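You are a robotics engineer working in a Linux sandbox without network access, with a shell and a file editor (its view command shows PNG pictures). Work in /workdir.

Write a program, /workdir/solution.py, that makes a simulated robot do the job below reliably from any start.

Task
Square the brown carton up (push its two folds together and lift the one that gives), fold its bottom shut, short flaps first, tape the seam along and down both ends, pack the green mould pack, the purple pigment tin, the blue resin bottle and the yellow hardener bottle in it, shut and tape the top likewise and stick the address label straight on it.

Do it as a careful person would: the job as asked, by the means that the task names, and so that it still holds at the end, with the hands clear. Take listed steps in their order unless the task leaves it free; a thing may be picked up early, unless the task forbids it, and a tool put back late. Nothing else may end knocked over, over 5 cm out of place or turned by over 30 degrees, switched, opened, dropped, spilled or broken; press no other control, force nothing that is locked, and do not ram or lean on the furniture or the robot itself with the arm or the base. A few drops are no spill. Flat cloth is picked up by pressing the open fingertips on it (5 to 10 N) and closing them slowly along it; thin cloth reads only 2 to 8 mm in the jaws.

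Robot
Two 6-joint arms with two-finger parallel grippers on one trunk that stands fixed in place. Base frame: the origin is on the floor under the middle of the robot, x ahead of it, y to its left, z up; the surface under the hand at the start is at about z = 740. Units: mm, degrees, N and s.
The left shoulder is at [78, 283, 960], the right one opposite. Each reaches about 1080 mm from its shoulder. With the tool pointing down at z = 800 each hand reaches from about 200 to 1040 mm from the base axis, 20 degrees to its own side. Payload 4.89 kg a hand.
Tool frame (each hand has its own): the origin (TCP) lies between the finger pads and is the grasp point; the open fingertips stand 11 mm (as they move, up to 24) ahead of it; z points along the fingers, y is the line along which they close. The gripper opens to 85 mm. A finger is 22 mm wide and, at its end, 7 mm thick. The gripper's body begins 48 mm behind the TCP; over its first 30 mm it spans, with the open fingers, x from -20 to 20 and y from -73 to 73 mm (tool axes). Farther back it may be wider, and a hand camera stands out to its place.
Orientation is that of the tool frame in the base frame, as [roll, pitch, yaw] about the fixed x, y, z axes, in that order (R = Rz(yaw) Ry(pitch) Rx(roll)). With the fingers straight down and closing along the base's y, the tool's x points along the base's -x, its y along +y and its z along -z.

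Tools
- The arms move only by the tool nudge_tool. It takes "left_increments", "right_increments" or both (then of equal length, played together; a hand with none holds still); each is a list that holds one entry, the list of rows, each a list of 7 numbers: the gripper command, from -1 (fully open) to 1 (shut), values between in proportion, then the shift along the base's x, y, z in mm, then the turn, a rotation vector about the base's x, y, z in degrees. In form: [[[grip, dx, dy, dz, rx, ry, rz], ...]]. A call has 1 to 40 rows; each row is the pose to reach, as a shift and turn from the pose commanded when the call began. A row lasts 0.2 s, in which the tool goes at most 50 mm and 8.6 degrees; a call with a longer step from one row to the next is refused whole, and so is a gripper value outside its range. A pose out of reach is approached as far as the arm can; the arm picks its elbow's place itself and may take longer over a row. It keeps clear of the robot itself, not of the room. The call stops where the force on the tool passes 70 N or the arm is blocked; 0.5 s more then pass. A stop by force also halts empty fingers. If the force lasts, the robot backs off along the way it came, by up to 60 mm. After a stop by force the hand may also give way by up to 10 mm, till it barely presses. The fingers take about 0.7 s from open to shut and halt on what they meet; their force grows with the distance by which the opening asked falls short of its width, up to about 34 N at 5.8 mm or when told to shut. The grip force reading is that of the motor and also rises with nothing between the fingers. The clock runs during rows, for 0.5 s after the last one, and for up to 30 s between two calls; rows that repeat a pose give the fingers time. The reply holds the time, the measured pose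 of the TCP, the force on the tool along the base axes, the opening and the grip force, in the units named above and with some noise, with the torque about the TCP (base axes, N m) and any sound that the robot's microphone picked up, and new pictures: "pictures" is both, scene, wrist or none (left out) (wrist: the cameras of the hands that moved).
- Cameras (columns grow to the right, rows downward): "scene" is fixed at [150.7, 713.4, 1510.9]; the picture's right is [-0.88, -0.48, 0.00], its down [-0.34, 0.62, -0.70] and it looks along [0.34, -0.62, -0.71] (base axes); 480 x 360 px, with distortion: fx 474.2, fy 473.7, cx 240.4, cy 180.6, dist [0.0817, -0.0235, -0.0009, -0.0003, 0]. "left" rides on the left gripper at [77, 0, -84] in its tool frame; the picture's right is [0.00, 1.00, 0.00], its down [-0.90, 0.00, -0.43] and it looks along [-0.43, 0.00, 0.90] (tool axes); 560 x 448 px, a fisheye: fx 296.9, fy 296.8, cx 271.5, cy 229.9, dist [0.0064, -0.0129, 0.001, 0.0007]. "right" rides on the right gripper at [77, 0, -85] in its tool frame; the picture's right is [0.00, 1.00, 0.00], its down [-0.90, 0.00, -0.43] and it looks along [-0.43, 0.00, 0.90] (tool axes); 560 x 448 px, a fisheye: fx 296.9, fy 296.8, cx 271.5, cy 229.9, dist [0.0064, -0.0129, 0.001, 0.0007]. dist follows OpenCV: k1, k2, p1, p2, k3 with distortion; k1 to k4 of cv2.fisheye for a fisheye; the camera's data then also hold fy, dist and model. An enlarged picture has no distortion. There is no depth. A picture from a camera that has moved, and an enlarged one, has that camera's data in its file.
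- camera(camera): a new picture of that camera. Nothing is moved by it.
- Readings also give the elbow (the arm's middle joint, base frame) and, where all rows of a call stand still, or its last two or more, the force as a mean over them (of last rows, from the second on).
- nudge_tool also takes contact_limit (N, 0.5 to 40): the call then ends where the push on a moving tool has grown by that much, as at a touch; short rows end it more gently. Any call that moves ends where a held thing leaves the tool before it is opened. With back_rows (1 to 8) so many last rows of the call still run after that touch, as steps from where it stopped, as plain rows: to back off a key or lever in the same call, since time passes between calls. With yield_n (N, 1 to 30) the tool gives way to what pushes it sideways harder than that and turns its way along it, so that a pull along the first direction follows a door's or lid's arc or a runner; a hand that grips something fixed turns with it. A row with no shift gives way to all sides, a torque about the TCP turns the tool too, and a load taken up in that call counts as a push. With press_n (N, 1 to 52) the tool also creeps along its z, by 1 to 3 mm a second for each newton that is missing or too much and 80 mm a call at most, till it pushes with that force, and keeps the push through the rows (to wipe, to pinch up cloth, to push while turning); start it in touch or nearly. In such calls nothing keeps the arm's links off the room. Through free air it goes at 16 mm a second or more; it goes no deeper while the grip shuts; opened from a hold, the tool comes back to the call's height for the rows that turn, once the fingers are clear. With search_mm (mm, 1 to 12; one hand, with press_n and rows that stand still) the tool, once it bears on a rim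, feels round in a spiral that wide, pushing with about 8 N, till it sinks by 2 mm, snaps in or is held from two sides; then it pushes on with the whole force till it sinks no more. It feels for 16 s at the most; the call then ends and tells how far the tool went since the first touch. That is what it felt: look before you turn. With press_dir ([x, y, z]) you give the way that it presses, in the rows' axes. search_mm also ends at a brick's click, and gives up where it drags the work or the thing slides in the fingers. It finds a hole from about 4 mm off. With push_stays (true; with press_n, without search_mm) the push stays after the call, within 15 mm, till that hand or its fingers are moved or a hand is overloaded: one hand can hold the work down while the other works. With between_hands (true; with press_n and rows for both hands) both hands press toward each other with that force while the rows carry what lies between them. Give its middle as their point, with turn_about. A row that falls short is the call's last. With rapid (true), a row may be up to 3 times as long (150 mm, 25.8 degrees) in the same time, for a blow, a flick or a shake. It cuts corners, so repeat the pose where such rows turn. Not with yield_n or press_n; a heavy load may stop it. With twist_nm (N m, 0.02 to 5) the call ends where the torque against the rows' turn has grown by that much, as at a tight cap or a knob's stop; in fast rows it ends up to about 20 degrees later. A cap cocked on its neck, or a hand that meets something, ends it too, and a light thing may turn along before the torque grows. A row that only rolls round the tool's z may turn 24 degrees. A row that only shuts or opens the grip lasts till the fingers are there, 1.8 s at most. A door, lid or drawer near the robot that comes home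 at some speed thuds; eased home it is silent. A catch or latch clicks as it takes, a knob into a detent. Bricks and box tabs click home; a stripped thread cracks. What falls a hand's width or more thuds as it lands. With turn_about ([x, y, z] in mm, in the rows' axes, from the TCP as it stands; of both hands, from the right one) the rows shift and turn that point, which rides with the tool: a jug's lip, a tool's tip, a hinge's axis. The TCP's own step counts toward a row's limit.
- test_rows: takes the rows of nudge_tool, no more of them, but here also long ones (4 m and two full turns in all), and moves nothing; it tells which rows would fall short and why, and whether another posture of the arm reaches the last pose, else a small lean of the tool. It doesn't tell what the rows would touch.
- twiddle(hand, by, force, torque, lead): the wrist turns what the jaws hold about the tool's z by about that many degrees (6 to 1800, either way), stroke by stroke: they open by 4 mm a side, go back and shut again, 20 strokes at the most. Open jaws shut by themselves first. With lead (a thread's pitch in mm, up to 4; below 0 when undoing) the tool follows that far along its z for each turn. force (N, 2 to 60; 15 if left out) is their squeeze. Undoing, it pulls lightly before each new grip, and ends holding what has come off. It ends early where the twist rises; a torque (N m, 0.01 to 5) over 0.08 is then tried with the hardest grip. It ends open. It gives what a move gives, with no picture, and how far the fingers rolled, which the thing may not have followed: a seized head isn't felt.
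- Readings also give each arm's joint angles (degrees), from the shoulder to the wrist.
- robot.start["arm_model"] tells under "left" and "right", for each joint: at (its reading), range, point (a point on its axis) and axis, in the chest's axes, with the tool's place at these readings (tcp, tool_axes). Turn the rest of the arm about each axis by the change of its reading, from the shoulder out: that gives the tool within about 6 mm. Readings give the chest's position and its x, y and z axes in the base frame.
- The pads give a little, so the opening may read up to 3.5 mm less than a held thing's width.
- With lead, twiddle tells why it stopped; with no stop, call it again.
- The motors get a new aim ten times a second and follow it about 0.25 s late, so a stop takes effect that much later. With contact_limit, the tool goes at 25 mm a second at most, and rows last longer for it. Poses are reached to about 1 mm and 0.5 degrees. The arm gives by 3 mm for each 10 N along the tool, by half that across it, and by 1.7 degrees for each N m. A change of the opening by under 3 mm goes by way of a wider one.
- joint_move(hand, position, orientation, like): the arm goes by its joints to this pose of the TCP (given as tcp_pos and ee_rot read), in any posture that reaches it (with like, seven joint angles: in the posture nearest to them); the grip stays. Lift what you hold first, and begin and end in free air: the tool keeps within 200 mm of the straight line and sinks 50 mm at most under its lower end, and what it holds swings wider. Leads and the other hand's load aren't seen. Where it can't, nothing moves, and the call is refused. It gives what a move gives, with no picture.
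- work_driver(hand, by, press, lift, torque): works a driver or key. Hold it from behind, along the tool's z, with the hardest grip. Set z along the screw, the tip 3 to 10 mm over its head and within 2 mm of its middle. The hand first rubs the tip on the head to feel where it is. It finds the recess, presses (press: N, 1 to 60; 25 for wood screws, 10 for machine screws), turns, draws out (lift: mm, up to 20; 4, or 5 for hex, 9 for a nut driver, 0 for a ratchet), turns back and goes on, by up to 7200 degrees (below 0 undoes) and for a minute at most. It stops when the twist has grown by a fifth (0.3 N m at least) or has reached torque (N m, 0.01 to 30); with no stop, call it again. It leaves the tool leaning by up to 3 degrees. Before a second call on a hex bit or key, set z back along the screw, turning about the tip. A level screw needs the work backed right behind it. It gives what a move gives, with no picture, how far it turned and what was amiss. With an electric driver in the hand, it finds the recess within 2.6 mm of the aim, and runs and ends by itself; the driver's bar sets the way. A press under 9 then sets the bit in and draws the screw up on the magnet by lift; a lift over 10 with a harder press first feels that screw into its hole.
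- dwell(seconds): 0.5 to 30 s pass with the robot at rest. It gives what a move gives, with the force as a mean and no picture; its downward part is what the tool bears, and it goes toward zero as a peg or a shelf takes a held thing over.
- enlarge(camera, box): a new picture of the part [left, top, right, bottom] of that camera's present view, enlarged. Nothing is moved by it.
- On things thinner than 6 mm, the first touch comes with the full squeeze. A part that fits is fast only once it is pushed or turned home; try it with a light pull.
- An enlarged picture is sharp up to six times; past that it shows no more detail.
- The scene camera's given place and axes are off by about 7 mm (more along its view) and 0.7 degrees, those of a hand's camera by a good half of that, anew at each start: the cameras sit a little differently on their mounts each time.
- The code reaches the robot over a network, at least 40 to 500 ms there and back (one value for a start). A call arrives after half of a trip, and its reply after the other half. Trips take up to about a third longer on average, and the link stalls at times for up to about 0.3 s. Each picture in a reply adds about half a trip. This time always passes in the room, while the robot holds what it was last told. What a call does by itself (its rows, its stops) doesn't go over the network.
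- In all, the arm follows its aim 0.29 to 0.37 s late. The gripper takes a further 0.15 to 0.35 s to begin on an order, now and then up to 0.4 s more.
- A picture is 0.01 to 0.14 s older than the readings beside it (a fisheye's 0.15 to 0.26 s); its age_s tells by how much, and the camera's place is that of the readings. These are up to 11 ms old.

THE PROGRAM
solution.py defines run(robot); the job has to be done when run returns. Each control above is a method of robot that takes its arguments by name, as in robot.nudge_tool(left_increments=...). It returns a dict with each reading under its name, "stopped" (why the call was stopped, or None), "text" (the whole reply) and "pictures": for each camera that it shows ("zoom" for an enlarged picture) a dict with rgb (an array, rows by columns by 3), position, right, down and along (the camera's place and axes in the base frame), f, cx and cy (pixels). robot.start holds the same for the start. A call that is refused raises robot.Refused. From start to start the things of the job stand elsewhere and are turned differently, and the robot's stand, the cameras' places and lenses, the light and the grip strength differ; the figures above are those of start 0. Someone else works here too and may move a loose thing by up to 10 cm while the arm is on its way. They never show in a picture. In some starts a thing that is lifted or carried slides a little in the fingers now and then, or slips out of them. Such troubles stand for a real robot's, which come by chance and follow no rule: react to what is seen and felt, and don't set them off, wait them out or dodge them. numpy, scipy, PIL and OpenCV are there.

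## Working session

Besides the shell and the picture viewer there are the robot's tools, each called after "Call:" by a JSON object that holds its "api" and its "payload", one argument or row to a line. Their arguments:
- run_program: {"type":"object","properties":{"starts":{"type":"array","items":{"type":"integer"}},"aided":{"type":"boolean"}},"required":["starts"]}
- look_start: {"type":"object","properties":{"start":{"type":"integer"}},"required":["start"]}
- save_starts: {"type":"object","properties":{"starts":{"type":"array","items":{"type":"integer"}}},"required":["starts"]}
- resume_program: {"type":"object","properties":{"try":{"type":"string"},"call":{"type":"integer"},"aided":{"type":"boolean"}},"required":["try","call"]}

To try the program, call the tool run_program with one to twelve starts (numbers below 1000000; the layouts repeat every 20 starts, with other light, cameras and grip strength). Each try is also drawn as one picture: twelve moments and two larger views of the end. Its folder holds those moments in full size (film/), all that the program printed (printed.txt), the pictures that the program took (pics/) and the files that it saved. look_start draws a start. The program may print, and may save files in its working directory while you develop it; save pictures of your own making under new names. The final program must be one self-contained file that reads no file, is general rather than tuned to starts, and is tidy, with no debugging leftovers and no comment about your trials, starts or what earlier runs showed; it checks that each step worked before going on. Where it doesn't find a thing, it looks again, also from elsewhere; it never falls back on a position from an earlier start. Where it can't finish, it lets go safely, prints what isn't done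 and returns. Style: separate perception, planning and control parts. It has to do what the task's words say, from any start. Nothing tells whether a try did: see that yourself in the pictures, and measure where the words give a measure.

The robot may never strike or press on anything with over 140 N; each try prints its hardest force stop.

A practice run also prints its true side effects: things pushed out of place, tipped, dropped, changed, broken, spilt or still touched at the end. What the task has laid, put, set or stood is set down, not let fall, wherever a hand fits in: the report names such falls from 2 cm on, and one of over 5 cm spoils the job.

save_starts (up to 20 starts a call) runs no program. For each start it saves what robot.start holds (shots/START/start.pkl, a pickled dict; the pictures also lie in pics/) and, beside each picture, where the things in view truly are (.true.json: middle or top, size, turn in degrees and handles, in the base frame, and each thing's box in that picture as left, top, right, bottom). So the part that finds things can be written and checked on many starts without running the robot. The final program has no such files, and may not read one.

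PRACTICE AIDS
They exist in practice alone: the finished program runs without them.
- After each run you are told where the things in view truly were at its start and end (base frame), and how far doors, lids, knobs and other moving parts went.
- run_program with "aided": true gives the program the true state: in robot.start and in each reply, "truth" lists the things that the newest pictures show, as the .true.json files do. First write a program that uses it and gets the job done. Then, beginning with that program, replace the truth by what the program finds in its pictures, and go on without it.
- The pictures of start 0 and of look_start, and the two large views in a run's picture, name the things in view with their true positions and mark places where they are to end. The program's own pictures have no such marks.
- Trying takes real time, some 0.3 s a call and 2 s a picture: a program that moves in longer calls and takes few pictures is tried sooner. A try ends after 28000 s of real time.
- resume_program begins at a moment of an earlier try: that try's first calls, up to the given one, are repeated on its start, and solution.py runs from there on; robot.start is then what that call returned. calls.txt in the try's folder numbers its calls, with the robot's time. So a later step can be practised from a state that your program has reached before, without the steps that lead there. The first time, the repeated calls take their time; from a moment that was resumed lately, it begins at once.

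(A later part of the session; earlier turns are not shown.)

View /workdir/v/layouts.png

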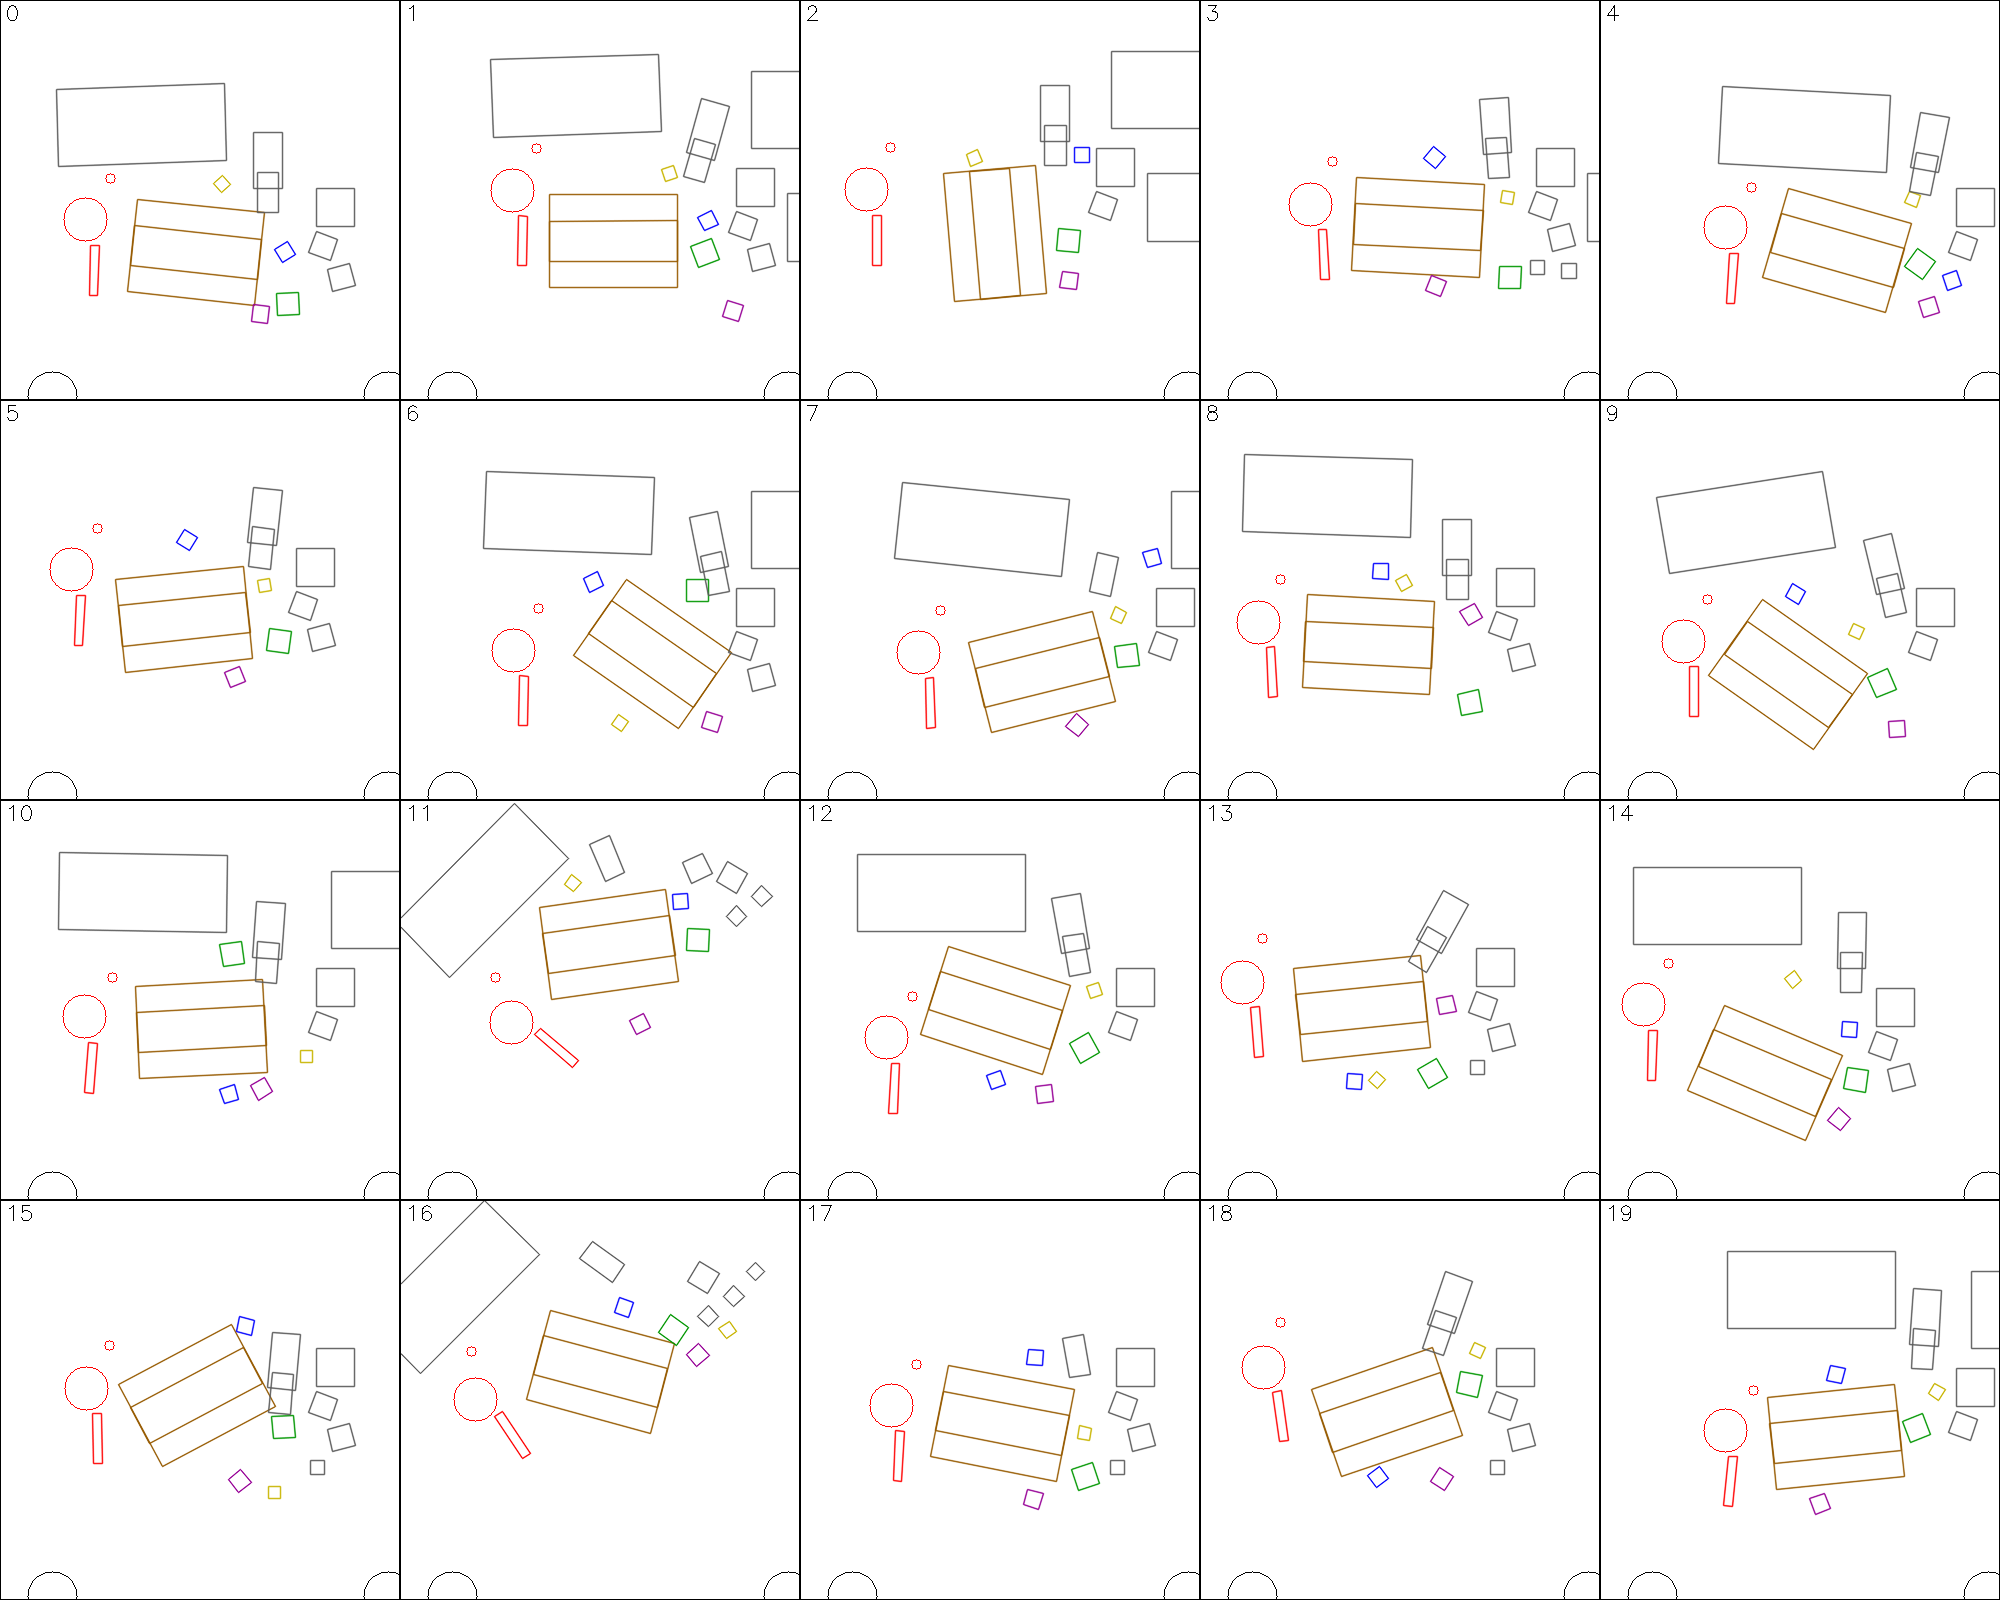

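```bash
cd /workdir; head -60 v/truth.txt | cut -c1-220; cat lay.py; cat solution.py; cat runs/042_start3/solution.py
```

```text
== brown carton 18
   0 {'centre': [426.0, 125.0, 742.0], 'size': [190.0, 101.0, 4.0], 'yaw': -96.0, 'tilt': 0, 'foot_top_z': [740.0, 743.0]}
   1 {'centre': [447.0, 82.0, 742.0], 'size': [190.0, 101.0, 4.0], 'yaw': -90.0, 'tilt': 0, 'foot_top_z': [740.0, 743.0]}
   2 {'centre': [531.0, 69.0, 742.0], 'size': [190.0, 101.0, 4.0], 'yaw': -175.0, 'tilt': 0, 'foot_top_z': [740.0, 743.0]}
   3 {'centre': [484.0, 70.0, 742.0], 'size': [190.0, 101.0, 4.0], 'yaw': -93.0, 'tilt': 0, 'foot_top_z': [740.0, 743.0]}
   4 {'centre': [441.0, 20.0, 742.0], 'size': [190.0, 101.0, 4.0], 'yaw': -106.0, 'tilt': 0, 'foot_top_z': [740.0, 743.0]}
   5 {'centre': [495.0, 154.0, 742.0], 'size': [190.0, 101.0, 4.0], 'yaw': -84.0, 'tilt': 0, 'foot_top_z': [740.0, 743.0]}
   6 {'centre': [452.0, -28.0, 742.0], 'size': [190.0, 101.0, 4.0], 'yaw': -125.0, 'tilt': 0, 'foot_top_z': [740.0, 743.0]}
   7 {'centre': [353.0, 8.0, 742.0], 'size': [190.0, 101.0, 4.0], 'yaw': -76.0, 'tilt': 0, 'foot_top_z': [740.0, 743.0]}
   8 {'centre': [442.0, 194.0, 742.0], 'size': [190.0, 101.0, 4.0], 'yaw': -93.0, 'tilt': 0, 'foot_top_z': [740.0, 743.0]}
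   9 {'centre': [401.0, 133.0, 742.0], 'size': [190.0, 101.0, 4.0], 'yaw': -125.0, 'tilt': 0, 'foot_top_z': [740.0, 743.0]}
   10 {'centre': [474.0, 111.0, 742.0], 'size': [190.0, 101.0, 4.0], 'yaw': -87.0, 'tilt': 0, 'foot_top_z': [740.0, 743.0]}
   11 {'centre': [679.0, 92.0, 742.0], 'size': [190.0, 101.0, 4.0], 'yaw': -82.0, 'tilt': 0, 'foot_top_z': [740.0, 743.0]}
   13 {'centre': [522.0, 211.0, 742.0], 'size': [190.0, 101.0, 4.0], 'yaw': -84.0, 'tilt': 0, 'foot_top_z': [740.0, 743.0]}
   14 {'centre': [392.0, 197.0, 742.0], 'size': [190.0, 101.0, 4.0], 'yaw': -113.0, 'tilt': 0, 'foot_top_z': [740.0, 743.0]}
   15 {'centre': [531.0, 115.0, 742.0], 'size': [190.0, 101.0, 4.0], 'yaw': -62.0, 'tilt': 0, 'foot_top_z': [740.0, 743.0]}
   17 {'centre': [504.0, 107.0, 742.0], 'size': [190.0, 101.0, 4.0], 'yaw': -101.0, 'tilt': 0, 'foot_top_z': [740.0, 743.0]}
   18 {'centre': [498.0, 145.0, 742.0], 'size': [190.0, 101.0, 4.0], 'yaw': -71.0, 'tilt': 0, 'foot_top_z': [740.0, 743.0]}
   19 {'centre': [451.0, 26.0, 742.0], 'size': [190.0, 101.0, 4.0], 'yaw': -84.0, 'tilt': 0, 'foot_top_z': [740.0, 743.0]}
== green mould pack 20
   0 {'centre': [290.0, -169.0, 761.0], 'size': [55.0, 55.0, 42.0], 'yaw': -87.0, 'tilt': 0, 'foot_top_z': [740.0, 782.0]}
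   1 {'centre': [417.0, -212.0, 761.0], 'size': [55.0, 55.0, 42.0], 'yaw': 111.0, 'tilt': 0, 'foot_top_z': [740.0, 782.0]}
   2 {'centre': [449.0, -122.0, 761.0], 'size': [55.0, 55.0, 42.0], 'yaw': 175.0, 'tilt': 0, 'foot_top_z': [740.0, 782.0]}
   3 {'centre': [357.0, -225.0, 761.0], 'size': [55.0, 55.0, 42.0], 'yaw': -91.0, 'tilt': 0, 'foot_top_z': [740.0, 782.0]}
   4 {'centre': [390.0, -250.0, 761.0], 'size': [55.0, 55.0, 42.0], 'yaw': -125.0, 'tilt': 0, 'foot_top_z': [740.0, 782.0]}
   5 {'centre': [448.0, -148.0, 761.0], 'size': [55.0, 55.0, 42.0], 'yaw': -98.0, 'tilt': 0, 'foot_top_z': [740.0, 782.0]}
   6 {'centre': [574.0, -193.0, 761.0], 'size': [55.0, 55.0, 42.0], 'yaw': 1.0, 'tilt': 0, 'foot_top_z': [740.0, 782.0]}
   7 {'centre': [411.0, -268.0, 761.0], 'size': [55.0, 55.0, 42.0], 'yaw': -83.0, 'tilt': 0, 'foot_top_z': [740.0, 782.0]}
   8 {'centre': [293.0, -125.0, 761.0], 'size': [55.0, 55.0, 42.0], 'yaw': -169.0, 'tilt': 0, 'foot_top_z': [740.0, 782.0]}
   9 {'centre': [342.0, -155.0, 761.0], 'size': [55.0, 55.0, 42.0], 'yaw': 23.0, 'tilt': 0, 'foot_top_z': [740.0, 782.0]}
   10 {'centre': [665.0, -31.0, 761.0], 'size': [55.0, 55.0, 42.0], 'yaw': 99.0, 'tilt': 0, 'foot_top_z': [740.0, 782.0]}
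   11 {'centre': [701.0, -196.0, 761.0], 'size': [55.0, 55.0, 42.0], 'yaw': -93.0, 'tilt': 0, 'foot_top_z': [740.0, 782.0]}
   12 {'centre': [430.0, -161.0, 761.0], 'size': [55.0, 55.0, 42.0], 'yaw': 30.0, 'tilt': 0, 'foot_top_z': [740.0, 782.0]}
   13 {'centre': [367.0, -32.0, 761.0], 'size': [55.0, 55.0, 42.0], 'yaw': -60.0, 'tilt': 0, 'foot_top_z': [740.0, 782.0]}
   14 {'centre': [351.0, -91.0, 761.0], 'size': [55.0, 55.0, 42.0], 'yaw': -99.0, 'tilt': 0, 'foot_top_z': [740.0, 782.0]}
   15 {'centre': [482.0, -159.0, 761.0], 'size': [55.0, 55.0, 42.0], 'yaw': -86.0, 'tilt': 0, 'foot_top_z': [740.0, 782.0]}
   16 {'centre': [725.0, -134.0, 761.0], 'size': [55.0, 55.0, 42.0], 'yaw': -34.0, 'tilt': 0, 'foot_top_z': [740.0, 782.0]}
   17 {'centre': [359.0, -163.0, 761.0], 'size': [55.0, 55.0, 42.0], 'yaw': 109.0, 'tilt': 0, 'foot_top_z': [740.0, 782.0]}
   18 {'centre': [589.0, -123.0, 761.0], 'size': [55.0, 55.0, 42.0], 'yaw': 168.0, 'tilt': 0, 'foot_top_z': [740.0, 782.0]}
   19 {'centre': [480.0, -241.0, 761.0], 'size': [55.0, 55.0, 42.0], 'yaw': 111.0, 'tilt': 0, 'foot_top_z': [740.0, 782.0]}
== brown carton inside 20
   0 {'top': [381.0, 129.0, 808.0], 'size': [178.0, 118.0], 'yaw': -96.0}
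   1 {'top': [402.0, 82.0, 808.0], 'size': [178.0, 118.0], 'yaw': -90.0}
   2 {'top': [527.0, 113.0, 808.0], 'size': [178.0, 118.0], 'yaw': -175.0}
   3 {'top': [440.0, 72.0, 808.0], 'size': [178.0, 118.0], 'yaw': -93.0}
   4 {'top': [398.0, 32.0, 808.0], 'size': [178.0, 118.0], 'yaw': -106.0}
   5 {'top': [450.0, 149.0, 808.0], 'size': [178.0, 118.0], 'yaw': -84.0}
   6 {'top': [416.0, -2.0, 808.0], 'size': [178.0, 118.0], 'yaw': -125.0}
   7 {'top': [310.0, -3.0, 808.0], 'size': [178.0, 118.0], 'yaw': -76.0}
   8 {'top': [397.0, 196.0, 808.0], 'size': [178.0, 118.0], 'yaw': -93.0}
   9 {'top': [364.0, 159.0, 808.0], 'size': [178.0, 118.0], 'yaw': -125.0}
   10 {'top': [429.0, 109.0, 808.0], 'size': [178.0, 118.0], 'yaw': -87.0}
   11 {'top': [635.0, 86.0, 808.0], 'size': [178.0, 118.0], 'yaw': -82.0}
   12 {'top': [502.0, 137.0, 808.0], 'size': [178.0, 118.0], 'yaw': -108.0}
   13 {'top': [478.0, 206.0, 808.0], 'size': [178.0, 118.0], 'yaw': -84.0}
   14 {'top': [351.0, 215.0, 808.0], 'size': [178.0, 118.0], 'yaw': -113.0}
   15 {'top': [491.0, 94.0, 808.0], 'size': [178.0, 118.0], 'yaw': -62.0}
   16 {'top': [594.0, 123.0, 808.0], 'size': [178.0, 118.0], 'yaw': -105.0}
   17 {'top': [460.0, 116.0, 808.0], 'size': [178.0, 118.0], 'yaw': -101.0}
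   18 {'top': [456.0, 130.0, 808.0], 'size': [178.0, 118.0], 'yaw': -71.0}
from dev import *
import glob
def layout(s):
    T={}
    for f in glob.glob(f'/workdir/shots/{s}/pics/*.true.json'):
        for t in json.load(open(f))['things']: T[t['name']]=t
    i=T['brown carton inside']; Q=Rz(i['yaw']+90); C=A([*i['top'][:2],740.])+Q@A([45,0,0])
    return T,C,Q
if __name__=='__main__':
  W=np.full((4*400,5*400,3),255,np.uint8)
  for s in range(20):
    T,C,Q=layout(s); im=W[s//5*400:s//5*400+400,s%5*400:s%5*400+400]
    px=lambda p:(int(220-p[1]*.4),int(400-(p[0]-50)*.4))
    def box(c,yaw,sx,sy,col):
        cv2.polylines(im,[A([px(A(c)+Rz(yaw)@A([a*sx/2,b*sy/2,0])) for a,b in((1,1),(1,-1),(-1,-1),(-1,1))])],True,col,1,cv2.LINE_AA)
    yaw=T['brown carton inside']['yaw']; box(C+Q@A([0,-65,0]),yaw,320,232,(150,90,0)); box(C+Q@A([0,-65,0]),yaw,320,101,(150,90,0))
    o=[]
    for n,t in T.items():
        if 'size' not in t or 'brown' in n: continue
        col={'gre':(0,150,0),'pur':(150,0,150),'blu':(0,0,255),'yel':(200,180,0)}.get(n[:3],(90,90,90))
        if n=='red tape gun':
            g=lambda x,y:A(t['centre'])+Rz(t['yaw'])@A([x,y,0]); cv2.circle(im,px(g(36,8)),22,(255,0,0)); cv2.circle(im,px(g(141,-51)),5,(255,0,0)); box(g(-90,-18),t['yaw'],125,22,(255,0,0))
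        else: box(t['centre'],t['yaw'],*t['size'][:2],col)
        if n[:3] in('gre','pur','blu','yel'): o.append(n[:3]+str((Q.T@(A(t['centre'])-C)+[0,65,0])[:2].round().astype(int)))
    for y in(420,-420): cv2.circle(im,px([60,y]),25,(0,0,0))
    cv2.putText(im,str(s),(5,20),0,.7,(0,0,0)); cv2.rectangle(im,(0,0),(399,399),(0,0,0))
  cv2.imwrite('v/a.png',W[:,:,::-1])
import sys; sys.path.insert(0,'/workdir')
from dbg import *
def run(robot):
    a=Arms(robot); ceiling=[Block(Frame((800,0,740)),(700,2000,540))]
    m=lambda e,t,f:((e[0],-e[1],e[2]),(t[0],-t[1]),-f)
    A=[((330,270,1230),(520,200),0),((560,420,1220),(600,130),-70),((760,300,1230),(560,180),-130),((620,400,1180),(620,250),-20),((470,50,1160),(470,50),-20),((420,330,1160),(760,220),10)]
    ST=[(A[0],m(*A[0])),(A[1],m(*A[1])),(A[2],m(*A[2])),(A[3],m(*A[4])),(A[4],m(*A[3])),(A[5],m(*A[5]))]
    out=[robot.start]
    a.move({h:[Frame((*a.aim[h].p[:2],1130),a.aim[h].R)] for h in HANDS})
    for st in ST:
        a.travel({h:viewpoint(vec(*e),vec(*t,740),f) for h,(e,t,f) in zip(HANDS,st)},ceiling)
        a.follow({h:[a.aim[h]] for h in HANDS},hold=1,pictures='wrist'); out.append(a.reply)
    pickle.dump(out,open('survey.pkl','wb'))
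import sys; sys.path.insert(0,'/workdir')
from job import *
def lab(r):
    note(r); print('   ',[ (t['centre'],t['yaw'],t['tilt'],t['foot_top_z']) for t in r.get('truth') or [] if t['name']=='address label'],r.get('heard'))
def run(robot):
    a=resume(robot); k=scenecam(3); T=layout(3); Bd=blocks_of(T); Bd.pop('address label'); B=[b for n,b in Bd.items() if n.split()[-1] not in ('pack','tin','bottle')]
    K=Frame((494.5,23,792.5),rz(-1)); box=Block(K,(200,140,106))
    S=K@Frame((0,-33,53)); look=lambda:lab(zoom(robot,S.p+15*Z,32,k))
    opts=[(p,r,y) for p in (0,10,20,30) for r in (0,15,30) for y in (0,180,90,-90)]
    Lp=lambda x,z,o:S@fingertip(vec(x,0,z),ry(o[0])@rx(-o[1])@rz(o[2])@DOWN,20)
    for o in opts: print(o,round(a.clearance({'left':[Lp(17,80,o),Lp(17,0,o)]},B,{'left':20})),end='; ')
    o,sc=best_of([o for o in opts if o[0]<=10 and o[1]==0],lambda o:a.clearance({'left':[Lp(17,80,o),Lp(17,0,o)]},B,{'left':20})); print(o,sc)
    a.travel({'left':Lp(17,60,o)},B+[box],{'left':20}); a.move({'left':[Lp(17,10,o)]})
    print(a.shift('left',-20*Z,contact_limit=6,speed=15)); show(a,'press'); look()
    a.grip('right',16,3); show(a,'open'); look()
    for i in range(4):
        a.shift('right',vec(-6,0,1),speed=30,hold=2); show(a,'back',['right']); look()
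    a.shift('right',vec(-20,0,60)); a.shift('left',60*Z); look()
    a.travel({'right':Frame((450,-300,1050),DOWN)},B+[box]); look()
    for x in (-33,0,33):
        a.move({'left':[Lp(x,25,o),Lp(x,8,o)]}); print(a.shift('left',-20*Z,contact_limit=6,speed=15)); show(a,'press',['left']); a.shift('left',25*Z)
    a.travel({'left':Frame((470,50,1000),ry(25)@DOWN)},B+[box]); lab(robot.camera(camera='left')); look()
```

```bash
cd /workdir; for r in 021 023 032 033 034 035 036 037 038 040 041; do echo "#### $r"; tail -n +3 runs/${r}_start3/solution.py; done
```

```text
#### 021
def run(robot):
    a=resume(robot); T=layout(3); B=list(blocks_of(T).values()); k=scenecam(3)
    U0=Frame([479,-24,808.5],rz(-3)); size=vec(232,197,137)
    U1=Frame((480,20,856),ry(90))
    P=carry_paths(U0,U1,98.5,-35,25,15,size); print(a.clearance(whole(P),B,{h:60 for h in HANDS}))
    carry(a,P,B,U0,size)
    U0=Frame(U1.p); U1=Frame(U1.p,rz(-90)); size=vec(137,197,232)
    P=carry_paths(U0,U1,98.5,0,25,4,size); print(a.clearance(whole(P),B,{h:60 for h in HANDS}))
    carry(a,P,B,U0,size)
    look=lambda:zoom(robot,U1.p+30*Z,55,k)
    fold(a,U1,95,47,133,45,15,14,B,look=look)
    fold(a,Frame(U1.p),65,51,92,38,28,60,B,look=look)
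#### 023
def run(robot):
    a=resume(robot); T=layout(3); Bd=blocks_of(T); B=list(Bd.values()); k=scenecam(3)
    K=Frame((480,22,856),rz(-90))
    look=lambda:zoom(robot,K.p+30*Z,55,k)
    P=lambda ths,out=0:{h:[flap_pose(K,h,95,47,th,48,np.interp(th,[110,140],[15,10]),14,out) for th in ths] for h in HANDS}
    a.move(P([50]))
    for last,dw in ((133,12),(146,0),(146,8)):
        a.move(P([75,90,105,120,last-6,last]),speed=60,hold=1); show(a,last); angles(look())
        if dw: a.reply=robot.dwell(seconds=dw); show(a,'dwell')
        a.move(P([last-10,120,105,90,75,60]),speed=80); angles(look())
    a.move({h:[a.aim[h]+100*Z] for h in HANDS})
    K=Frame(K.p); P=lambda ths,out=0:{h:[flap_pose(K,h,65,51,th,np.interp(th,[30,90],[50,40]),30,60,out) for th in ths] for h in HANDS}
    p=P([0],15); a.travel({h:p[h][0]+50*Z for h in HANDS},B+[Block(K,(200,140,232))],{h:60 for h in HANDS}); a.move(p)
    for ths in ([0,10,20],[35,50],[65,80,93]):
        s=a.follow(P(ths),speed=50,hold=2,contact_limit=14); show(a,ths[-1]); angles(look())
        if s: print(s); return
    a.reply=robot.dwell(seconds=3)
    a.move(P([75,60,45,30]),speed=60); a.move({h:[a.aim[h]+110*Z+Y*SIDE[h]*40] for h in HANDS}); angles(look())
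#### 032
def run(robot):
    a=resume(robot); k=scenecam(3); T=layout(3); Bd=blocks_of(T); B=list(Bd.values())
    a.travel({'left':Frame((450,300,1100),DOWN)},B+[Block(Frame((483,24,824)),(200,140,170))])
    U=Frame((482.5,24.5,856))
    def paths(U0,U1,alpha,lift):
        def hand(h,U,gap,w=60):
            s=SIDE[h]; return U@fingertip(vec(0,s*(68.5+gap),0),ry(alpha)@rx(-25*s)@rz(-90*s)@DOWN,w,-1)
        Us=[U0]+[Frame((U0.p[0]+(U1.p[0]-U0.p[0])*t,U0.p[1],740+lift),ry(90*t)) for t in np.linspace(0,1,10)]+[U1+5*Z]
        return dict(near={h:[hand(h,U0+90*Z,35),hand(h,U0,22)] for h in HANDS},squeeze={h:[hand(h,U0,-3.5)] for h in HANDS},
          carry={h:[hand(h,U,-3.5) for U in Us] for h in HANDS},down={h:[hand(h,U1+-1*Z,-3.5)] for h in HANDS},
          off={h:[hand(h,U1,8),hand(h,U1,22)] for h in HANDS},away={h:[hand(h,U1+120*Z,40)] for h in HANDS})
    for U0,U1,size in ((U,Frame((515,24.5,740+98.5),ry(90)),(200,140,110)),(Frame((515,24.5,740+98.5)),Frame((490,24.5,793),ry(90)),(230,140,200))):
        sc={al:a.clearance(whole(paths(U0,U1,al,215)),B,{h:60 for h in HANDS}) for al in range(-60,0,5)}; print({k:round(v) for k,v in sc.items()})
        carry(a,paths(U0,U1,max(sc,key=sc.get),215),B,U0,size)
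    angles(zoom(robot,(490,25,850),60,k))
#### 033
def run(robot):
    a=resume(robot); k=scenecam(3); T=layout(3); Bd=blocks_of(T); B=list(Bd.values())
    K=Frame((490.5,26,792.5),rz(-.5)); look=lambda:zoom(robot,K.p+50*Z,60,k)
    splay(a,K,B,110,look)
    a.travel({'left':Frame((450,450,1100),DOWN)},B)
    for n,w,d,spot,push in (('green mould pack',55,22,(-18,0),-1),('purple pigment tin',41,20,(20,0),1),('blue resin bottle',38,42,(0,28),0),('yellow hardener bottle',31,38,(0,-30),0)):
        t=T[n]; Bd.pop(n)
        pack(a,K,list(Bd.values()),Frame((*t['centre'][:2],740),rz(t['yaw'])),t['size'][2],w,d,spot,push,look)
        print(n,K.inverse()@TR[n]['centre'],TR[n].get('tilt'))
#### 034
def run(robot):
    a=resume(robot); k=scenecam(3); T=layout(3); Bd=blocks_of(T); B=list(Bd.values())
    K=Frame((490,24.5,792.5),rz(0)); look=lambda:zoom(robot,K.p+50*Z,60,k)
    for n,w,d,spot,lean in (('green mould pack',55,22,(-58,0),-21),('purple pigment tin',41,20,(60,0),21),('blue resin bottle',38,42,(0,26),0),('yellow hardener bottle',31,38,(0,-30),0)):
        t=T[n]; Bd.pop(n)
        pack(a,K,list(Bd.values()),Frame((*t['centre'][:2],740),rz(t['yaw'])),t['size'][2],w,d,spot,lean,look)
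        print(n,K.inverse()@TR[n]['centre'],TR[n].get('tilt'))
#### 035
def run(robot):
    a=resume(robot); k=scenecam(3); T=layout(3); Bd=blocks_of(T); B=[b for n,b in Bd.items() if n.split()[-1] not in ('pack','tin','bottle')]
    K=Frame((490,24,792.5),rz(0)); look=lambda:zoom(robot,K.p+50*Z,60,k); box=Block(K+30*Z,(200,260,170))
    S=K@Frame(R=rz(-90))
    P=lambda ths,out=0:{h:[flap_pose(S,h,95,47,th,48,np.interp(th,[60,120],[15,10]),14,out) for th in ths] for h in HANDS}
    p=P([0],20); a.travel({h:p[h][0]+50*Z for h in HANDS},B+[box],{h:14 for h in HANDS}); a.move(p)
    a.move(P([0,15,30,45,60,75,90,100,110,120]),speed=50,hold=1); show(a,120); angles(look())
    a.move(P([130,138]),speed=30,hold=2); show(a,138); angles(look())
    robot.dwell(seconds=5)
    a.move(P(np.arange(125,60,-15)),speed=60); a.move({h:[a.aim[h]+110*Z+S.R[:,1]*SIDE[h]*40] for h in HANDS}); angles(look())
    P=lambda ths,out=0:{h:[flap_pose(K,h,65,51,th,np.interp(th,[30,84],[50,40]),np.interp(th,[-40,0],[42,30]),60,out) for th in ths] for h in HANDS}
    p=P([-62],12); a.travel({h:p[h][0]+40*Z+SIDE[h]*40*Y for h in HANDS},B+[box],{h:60 for h in HANDS}); a.move(p); show(a,'by'); angles(look())
    for ths in ([-60,-45,-30],[-15,0,15,30],[45,60,75,84]):
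        print(a.follow(P(ths),speed=50,hold=2,contact_limit=14)); show(a,ths[-1]); angles(look())
    a.move({h:[a.aim[h]+25*Z+K.R[:,1]*SIDE[h]*15,a.aim[h]+120*Z+K.R[:,1]*SIDE[h]*80] for h in HANDS},speed=100); angles(look())
#### 036
def run(robot):
    a=resume(robot); k=scenecam(3); T=layout(3); Bd=blocks_of(T); B=[b for n,b in Bd.items() if n.split()[-1] not in ('pack','tin','bottle')]
    K=Frame((489,24,792.5),rz(0)); look=lambda:zoom(robot,K.p+50*Z,60,k); box=Block(K+30*Z,(200,260,170))
    S=K@Frame(R=rz(-90))
    P=lambda ths,out=0:{h:[flap_pose(S,h,95,47,th,48,np.interp(th,[60,120],[15,10]),14,out) for th in ths] for h in HANDS}
    def ang():
        note(look()); print('   t%.0f'%a.reply['clock'],[TR[f'brown carton {s} top flap']['now'] for s in ('left','right')])
    p=P([65]); a.travel({h:p[h][0]+80*Z for h in HANDS},B+[box],{h:14 for h in HANDS}); a.move(p); ang()
    for last,dw in ((138,0),(138,0),(138,10),(138,30),(138,30),(146,10)):
        a.move(P([75,90,100,110,120,130,last]),speed=60,hold=1); print(last,dw); ang()
        if dw: a.reply=robot.dwell(seconds=dw); show(a,'dw')
        a.move(P([125,110,95,80,65]),speed=60); ang()
#### 037
def run(robot):
    a=resume(robot); k=scenecam(3); T=layout(3); Bd=blocks_of(T); B=[b for n,b in Bd.items() if n.split()[-1] not in ('pack','tin','bottle')]
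    K=Frame((488.5,25,792.5),rz(0)); look=lambda:zoom(robot,K.p+50*Z,60,k); box=Block(K,(200,150,232))
    S=K@Frame(R=rz(-90))
    a.move({h:[a.aim[h]+110*Z+S.R[:,1]*SIDE[h]*40] for h in HANDS})
    P=lambda ths,out=0:{h:[flap_pose(K,h,65,51,th,np.interp(th,[30,84],[50,40]),30,60,out) for th in ths] for h in HANDS}
    p=P([-4],12); a.travel({h:p[h][0]+40*Z+SIDE[h]*40*Y for h in HANDS},B+[box],{h:60 for h in HANDS}); a.move(p)
    for ths in ([0,15,30],[45],[60,75,84]):
        print(a.follow(P(ths),speed=50,hold=2,contact_limit=25)); show(a,ths[-1]); angles(look())
    a.move({h:[a.aim[h]+25*Z+K.R[:,1]*SIDE[h]*15,a.aim[h]+120*Z+K.R[:,1]*SIDE[h]*80] for h in HANDS},speed=100); angles(look())
    L=T['address label']; print(L,T['label feeder'])
    a.travel({'left':Frame((450,450,1100),DOWN)},B+[box])
    for p,R in (((600,-200,930),ry(10)@DOWN),((560,-200,880),ry(-20)@DOWN),((660,-290,880),rx(20)@rz(90)@DOWN)):
        try: a.travel({'right':Frame(p,R)},B+[box],{'right':85}); robot.camera(camera='right')
        except Failed as e: print(e)
#### 038
def run(robot):
    a=resume(robot); k=scenecam(3); T=layout(3); Bd=blocks_of(T); Bd.pop('red tape gun'); B=[b for n,b in Bd.items() if n.split()[-1] not in ('pack','tin','bottle')]
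    K=Frame((488.5,25,792.5),rz(0)); look=lambda x=0:zoom(robot,K.p+50*Z+x*X,50,k); box=Block(K,(200,150,232))
    P=lambda ths,out=0:{h:[flap_pose(K,h,65,51,th,np.interp(th,[30,84],[50,40]),30,60,out) for th in ths] for h in HANDS}
    p=P([18],12); a.travel({h:p[h][0]+40*Z+SIDE[h]*40*Y for h in HANDS},B+[box],{h:60 for h in HANDS}); a.move(p)
    print(a.follow(P([20,30,45,60,75,85,93]),speed=50,hold=2)); show(a,93); angles(look()); a.reply=robot.dwell(seconds=8); angles(look())
    a.move(P([75,60,45,30,20]),speed=70); a.move({h:[a.aim[h]+100*Z+K.R[:,1]*SIDE[h]*80] for h in HANDS}); angles(look())
    tape(a,K,Frame((501,265,769),rz(4)),B,look)
    a.travel({'right':Frame((450,-250,1050),DOWN)},B+[box]); angles(look())
#### 040
def lab(r):
    note(r); print('   ',[ (t['centre'],t['yaw'],t['tilt'],t['size'],t['foot_top_z']) for t in r.get('truth') or [] if t['name']=='address label'],r.get('heard'))
def run(robot):
    a=resume(robot); k=scenecam(3); T=layout(3); Bd=blocks_of(T); Bd.pop('address label'); B=[b for n,b in Bd.items() if n.split()[-1] not in ('pack','tin','bottle')]
    K=Frame((494.5,23,792.5),rz(-1)); box=Block(K,(200,140,110))
    L=Frame((655,-194,814),rz(4))
    for be in (10,20,30,45):
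        for s in (90,-90):
            P=L@fingertip(vec(-38,0,0),ry(be-90)@rz(s)@DOWN,0); Q=K@fingertip(vec(-38,-33,62),ry(be-90)@rz(s)@DOWN,0)
            print(be,s,a.clearance({'right':[P]},B+[box],{'right':30}),joints_for('right',P.p,P.R),a.clearance({'right':[Q]},B,{'right':30}),joints_for('right',Q.p,Q.R))
    be=25; s=90
    P=L@fingertip(vec(-38,0,0),ry(be-90)@rz(s)@DOWN,0)
    a.travel({'right':P+-40*L.R[:,0]},B+[box],{'right':30}); a.move({'right':[P]},speed=50,hold=1); show(a,'at',['right'])
    lab(zoom(robot,(620,-194,815),30,k)); robot.camera(camera='right')
    a.grip('right',0,4); show(a,'shut',['right']); lab(zoom(robot,(620,-194,815),30,k)); robot.camera(camera='right')
    a.load['right']=np.zeros((1,4))
    for i in range(3):
        print(a.shift('right',-20*L.R[:,0]+2*Z,speed=25,hold=2)); show(a,'pull',['right']); lab(zoom(robot,(620-20*i,-194,815),30,k))
    robot.camera(camera='right')
#### 041
def lab(r):
    note(r); print('   ',[ (t['centre'],t['yaw'],t['tilt'],t['size'],t['foot_top_z']) for t in r.get('truth') or [] if t['name']=='address label'],r.get('heard'))
def run(robot):
    a=resume(robot); k=scenecam(3); T=layout(3); Bd=blocks_of(T); Bd.pop('address label'); B=[b for n,b in Bd.items() if n.split()[-1] not in ('pack','tin','bottle')]
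    K=Frame((494.5,23,792.5),rz(-1)); box=Block(K,(200,140,106))
    a.load['right']=np.zeros((1,4))
    a.shift('right',130*Z)
    S=K@Frame((0,-33,53)); look=lambda:lab(zoom(robot,S.p+15*Z,32,k))
    H=lambda x,z,be=32:S@fingertip(vec(x,0,z)-21*vec(cos(be),0,-sin(be)),ry(be-90)@rz(90)@DOWN,0)
    a.travel({'right':H(0,80)},B+[box]); look()
    for ang in (46,38,25,12,4,1):
        a.move({'right':[H(50-66*cos(ang),66*sin(ang))]},speed=40,hold=2); show(a,ang,['right']); look()
    a.grip('right',20,3); show(a,'open',['right']); look()
    a.load['right']=None
    for i in range(3):
        a.shift('right',vec(-8,0,4),speed=30,hold=2); show(a,'back',['right']); look()
```

```bash
cd /workdir; for r in 032 037 038; do echo "#### $r"; cat runs/${r}_start3/printed.txt | cut -c1-230; done; ls runs/038_start3 runs/038_start3/pics | head -50
```

```text
#### 032
{-60: 24, -55: 27, -50: 31, -45: 35, -40: 27, -35: 15, -30: 3, -25: -8, -20: -21, -15: -35, -10: -45, -5: -59}
squeeze t367 l p[474. 112. 865.] e[0.4 4.5 0.1] F[ 0.2 12.1 -0.3] T[0.08 0.06 0.1 ] o60.6
squeeze t367 r p[475. -60. 864.] e[ 0.7 -1.9 -0.5] F[ -0.6 -11.7  -1. ] T[-0.18 -0.04 -0.11] o59.9
carried t374 l p[522. 112. 853.] e[-1.   4.3  0.8] F[ 0.9 11.7 -0.8] T[ 0.15 -0.03 -0.06] o60.6
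carried t374 r p[522. -60. 851.] e[-1.7 -2.1 -0.9] F[ -0.5 -12.1   0.3] T[0.01 0.   0.18] o59.9
down t375 l p[524. 111. 848.] e[0.2 4.1 2.1] F[ 1.5 11.1  2.2] T[ 0.11  0.05 -0.08] o61.0
down t375 r p[522. -60. 846.] e[-1.4 -2.3  0.2] F[ -1.6 -12.4   1.1] T[0.02 0.02 0.22] o60.2
    C[516.  92. 839.] y-87 t91 babofl=90 batofl=1 bawa=91 frbofl=90 frtofl=0 letofl=-0 ribofl=90 ritofl=0 riwa=89
{-60: 22, -55: 18, -50: 13, -45: 8, -40: 3, -35: -9, -30: -26, -25: -42, -20: -49, -15: -66, -10: -74, -5: -74}
squeeze t386 l p[505. 111. 844.] e[ 0.1  3.7 -0.1] F[-0.6 10.9 -1.1] T[0.17 0.03 0.08] o60.4
squeeze t386 r p[505. -61. 844.] e[ 0.7 -2.8 -0.7] F[  0.8 -11.8   1. ] T[ 0.05 -0.02 -0.2 ] o60.4
carried t393 l p[496. 113. 809.] e[-0.2  5.5  0.3] F[-1.7 11.1  0.3] T[ 0.04 -0.04 -0.17] o60.4
carried t393 r p[495. -59. 809.] e[-0.8 -1.   0.5] F[  1.1 -12.2  -0.7] T[-0.18 -0.01 -0.02] o60.4
down t395 l p[496. 112. 804.] e[0.  5.  1.1] F[-0.1 11.1  2.3] T[ 0.05  0.05 -0.17] o60.8
down t395 r p[495. -60. 803.] e[-0.8 -1.7  0.5] F[ -0.1 -13.7   1.3] T[-0.14  0.01  0.03] o61.1
    C[490.  93. 792.] y-1 t90 babofl=90 batofl=1 bawa=91 frbofl=90 frtofl=0 letofl=0 lewa=89 ribofl=90 ritofl=0 riwa=89
    C[490.  93. 792.] y-1 t90 babofl=90 batofl=1 bawa=91 frbofl=90 frtofl=0 letofl=0 lewa=89 ribofl=90 ritofl=0 riwa=89
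#### 037
None
30 t675 l p[489.  84. 909.] e[0.6 2.  1.6] F[ 0.9  1.5 -0.2] T[ 0.01  0.01 -0.01] o60.5
30 t675 r p[489. -32. 907.] e[0.6 0.2 0. ] F[-0.3 -1.5  1.6] T[ 0.01  0.   -0.04] o59.8
    C[489.  92. 792.] y0 t90 batofl=30 bawa=90 frbofl=90 frtofl=28 letofl=83 lewa=90 ritofl=85 riwa=90
None
45 t678 l p[490.  72. 899.] e[1.3 2.1 2. ] F[0.8 1.4 3.2] T[-0.04 -0.02 -0.02] o60.5
45 t678 r p[488. -21. 897.] e[ 0.  -0.3 -0.3] F[0.4 0.1 3.2] T[ 0.08 -0.05  0.01] o59.8
    C[489.  92. 792.] y0 t90 batofl=45 bawa=90 frbofl=90 frtofl=42 letofl=86 lewa=90 ritofl=86 riwa=90
None
84 t680 l p[490.  61. 877.] e[1.7 0.8 5.5] F[-0.7 -2.3  7. ] T[-0.02  0.13  0.  ] o60.6
84 t680 r p[489. -10. 873.] e[0.2 0.1 1.8] F[0.8 1.4 7.4] T[0.05 0.02 0.03] o60.4
    C[489.  92. 792.] y0 t90 batofl=78 bawa=90 frbofl=90 frtofl=71 letofl=89 lewa=90 ritofl=89 riwa=90
    C[489.  92. 792.] y0 t90 batofl=23 bawa=90 frbofl=90 frtofl=20 letofl=83 lewa=90 ritofl=85 riwa=90
{'name': 'address label', 'centre': [655.0, -194.0, 815.0], 'size': [54.0, 100.0, 0.0], 'yaw': -86.0, 'tilt': 0, 'foot_top_z': [813.0, 816.0], 'box': [-2, 193, 33, 251]} {'name': 'label feeder', 'centre': [735.0, -189.0, 808.0], '
#### 038
None
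93 t706 l p[488.  58. 867.] e[-0.8 -1.   0.3] F[ 1.5 -0.2  7.2] T[0.03 0.   0.02] o60.5
93 t706 r p[489.  -8. 869.] e[0.1 0.8 1.9] F[-1.6  0.3  5.4] T[-0.01  0.1  -0.01] o60.1
    C[489.  90. 792.] y0 t90 babofl=90 batofl=86 bawa=90 frbofl=90 frtofl=88 letofl=90 lewa=90 ritofl=90 riwa=90
    C[489.  90. 792.] y0 t90 babofl=90 batofl=86 bawa=90 frtofl=89 letofl=90 lewa=90 ritofl=90 riwa=90
    C[489.  90. 792.] y0 t90 babofl=90 batofl=40 bawa=90 frbofl=90 frtofl=45 letofl=86 lewa=90 ritofl=86 riwa=90
gun t730 r p[453. 245. 768.] e[-1.3  1.3 -0.9] F[-0.4 -0.2  0.2] T[ 0.04  0.13 -0.09] o21.8
lift t735 r p[484. 244. 968.] e[-0.2  0.1 -1.1] F[-0.5 -0.8 -4.4] T[-0.1   0.28  0.  ] o21.8
19 4.0 [ 48.3 -17.4  25.2] [-28.2   0.3 -27.3]
grip 34.44081338299311 [-51.8 -18.   -6.5]
hold t747 l p[431.  27. 886.] e[-0.7  1.6 -1.1] F[ 0.8 -0.7  1. ] T[-0.04  0.03 -0.04] o85.0
hold t753 l p[429.  25. 868.] e[-0.5 -0.4  4.9] F[-2.7  1.5 14.7] T[0.15 0.14 0.02] o42.3
    C[489.  90. 792.] y0 t90 batofl=90 bawa=90 frbofl=90 frtofl=90 letofl=90 lewa=90 ritofl=90 riwa=90
 (110.5, 0, -5, 90, 4) got 3.4 F [ 3.4 -0.7 -0.5] T [ 0.03 -0.49  0.01] o 21.8 off [-1.  0. -0.] roller [110.5   0.6   3. ] c 1.70
 (110.5, 25, -5, 90, 4.5) got 3.1 F [ 3.1  0.5 -0.1] T [-0.02 -0.59 -0.01] o 21.8 off [-3.4  0.  -0. ] roller [109.9  -0.2  28.2] c 1.70
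 (88, 65, -5, 0, 6) got 6.1 F [1.  1.2 6.1] T [ 0.02  0.28 -0.02] o 21.8 off [-3.4  0.   0. ] roller [87.   1.2 67.3] c 0.31
 (40, 65, 10, 0, 8) got 7.8 F [-0.3 -0.8  7.8] T [-0.06  0.08  0.02] o 21.8 off [-3.4  0.  -0. ] roller [39.1  1.2 66.5] c 0.20
 (0, 65, 25, 0, 7) got -0.8 F [-0.2 -0.3 -0.8] T [0.04 0.22 0.  ] o 21.8 off [-3.4  0.  -2.4] roller [-1.9  1.3 66.8] c 0.31
 (-40, 65, 42, 0, 6) got 4.2 F [0.1 0.2 4.2] T [ 0.03 -0.34 -0.01] o 21.8 off [-3.4  0.  -3.6] roller [-43.2  -0.7  64.8] c 0.65
 (-80, 65, 58, 0, 5) got 5.6 F [-0.6  0.9  5.6] T [ 0.07 -0.53  0.02] o 21.8 off [-3.4  0.  -2.9] roller [-84.6  -0.7  63.6] c 1.09
hold t793 l p[548.  27. 866.] e[-1.   1.7  4.2] F[0.2 1.  6.3] T[ 0.05 -0.03  0.01] o44.4
 (-92, 65, 58, 0, 4.5) got 4.6 F [0.6 0.3 4.6] T [ 0.01 -0.58 -0.02] o 21.8 off [-3.4  0.  -2.9] roller [-95.4  -0.5  63.7] c 1.09
 (-110.5, 31, 58, -90, 3) got 3.3 F [-3.3  0.8  0.8] T [0.07 0.67 0.17] o 21.8 off [-3.7  0.  -2.9] roller [-112.1    0.5   33.7] c 0.92
 (-110.5, 12, 58, -90, 4.5) got 6.5 F [-6.5  0.2  1.7] T [0.08 0.87 0.12] o 21.8 off [-5.5  0.  -2.9] roller [-111.3    1.    15.2] c 0.92
 (-110.5, -3, 58, -90, 4.5) got 2.2 F [-2.2  0.1  0. ] T [0.02 0.55 0.05] o 21.8 off [-3.4  0.  -2.9] roller [-111.4   -0.4    1.2] c 0.92
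 (-110.5, -3, 44, -90, 3) got 4.2 F [-4.2  0.3 -0.9] T [0.05 0.93 0.11] o 22.2 off [-3.4  0.  -2.9] roller [-109.8    1.4   -1.9] c 1.30
heard 44 snap, rip
 (-138.5, -3, 49, -90, 0) got -0.9 F [ 0.9  0.2 -0.4] T [0.03 0.28 0.01] o 22.2 off [-3.4  0.  -2.9] roller [-139.3   -0.    -1.5] c 1.17
back t825 r p[452. 244. 770.] e[1.4 0.7 1.7] F[ 0.7 -0.6 -2.4] T[-0.12 -0.09 -0.01] o22.1
    C[490.  90. 792.] y0 t90 batofl=90 bawa=90 frtofl=90 letofl=90 lewa=90 ritofl=90
runs/038_start3:
calls.txt
film
film.png
pics
printed.txt
solution.py

runs/038_start3/pics:
390_right.json
390_right.png
396_zoom.json
396_zoom.png
398_zoom.json
398_zoom.png
401_zoom.json
401_zoom.png
407_right.json
407_right.png
408_right.json
408_right.png
417_zoom.json
417_zoom.png
437_zoom.json
437_zoom.png
447_zoom.json
447_zoom.png
```

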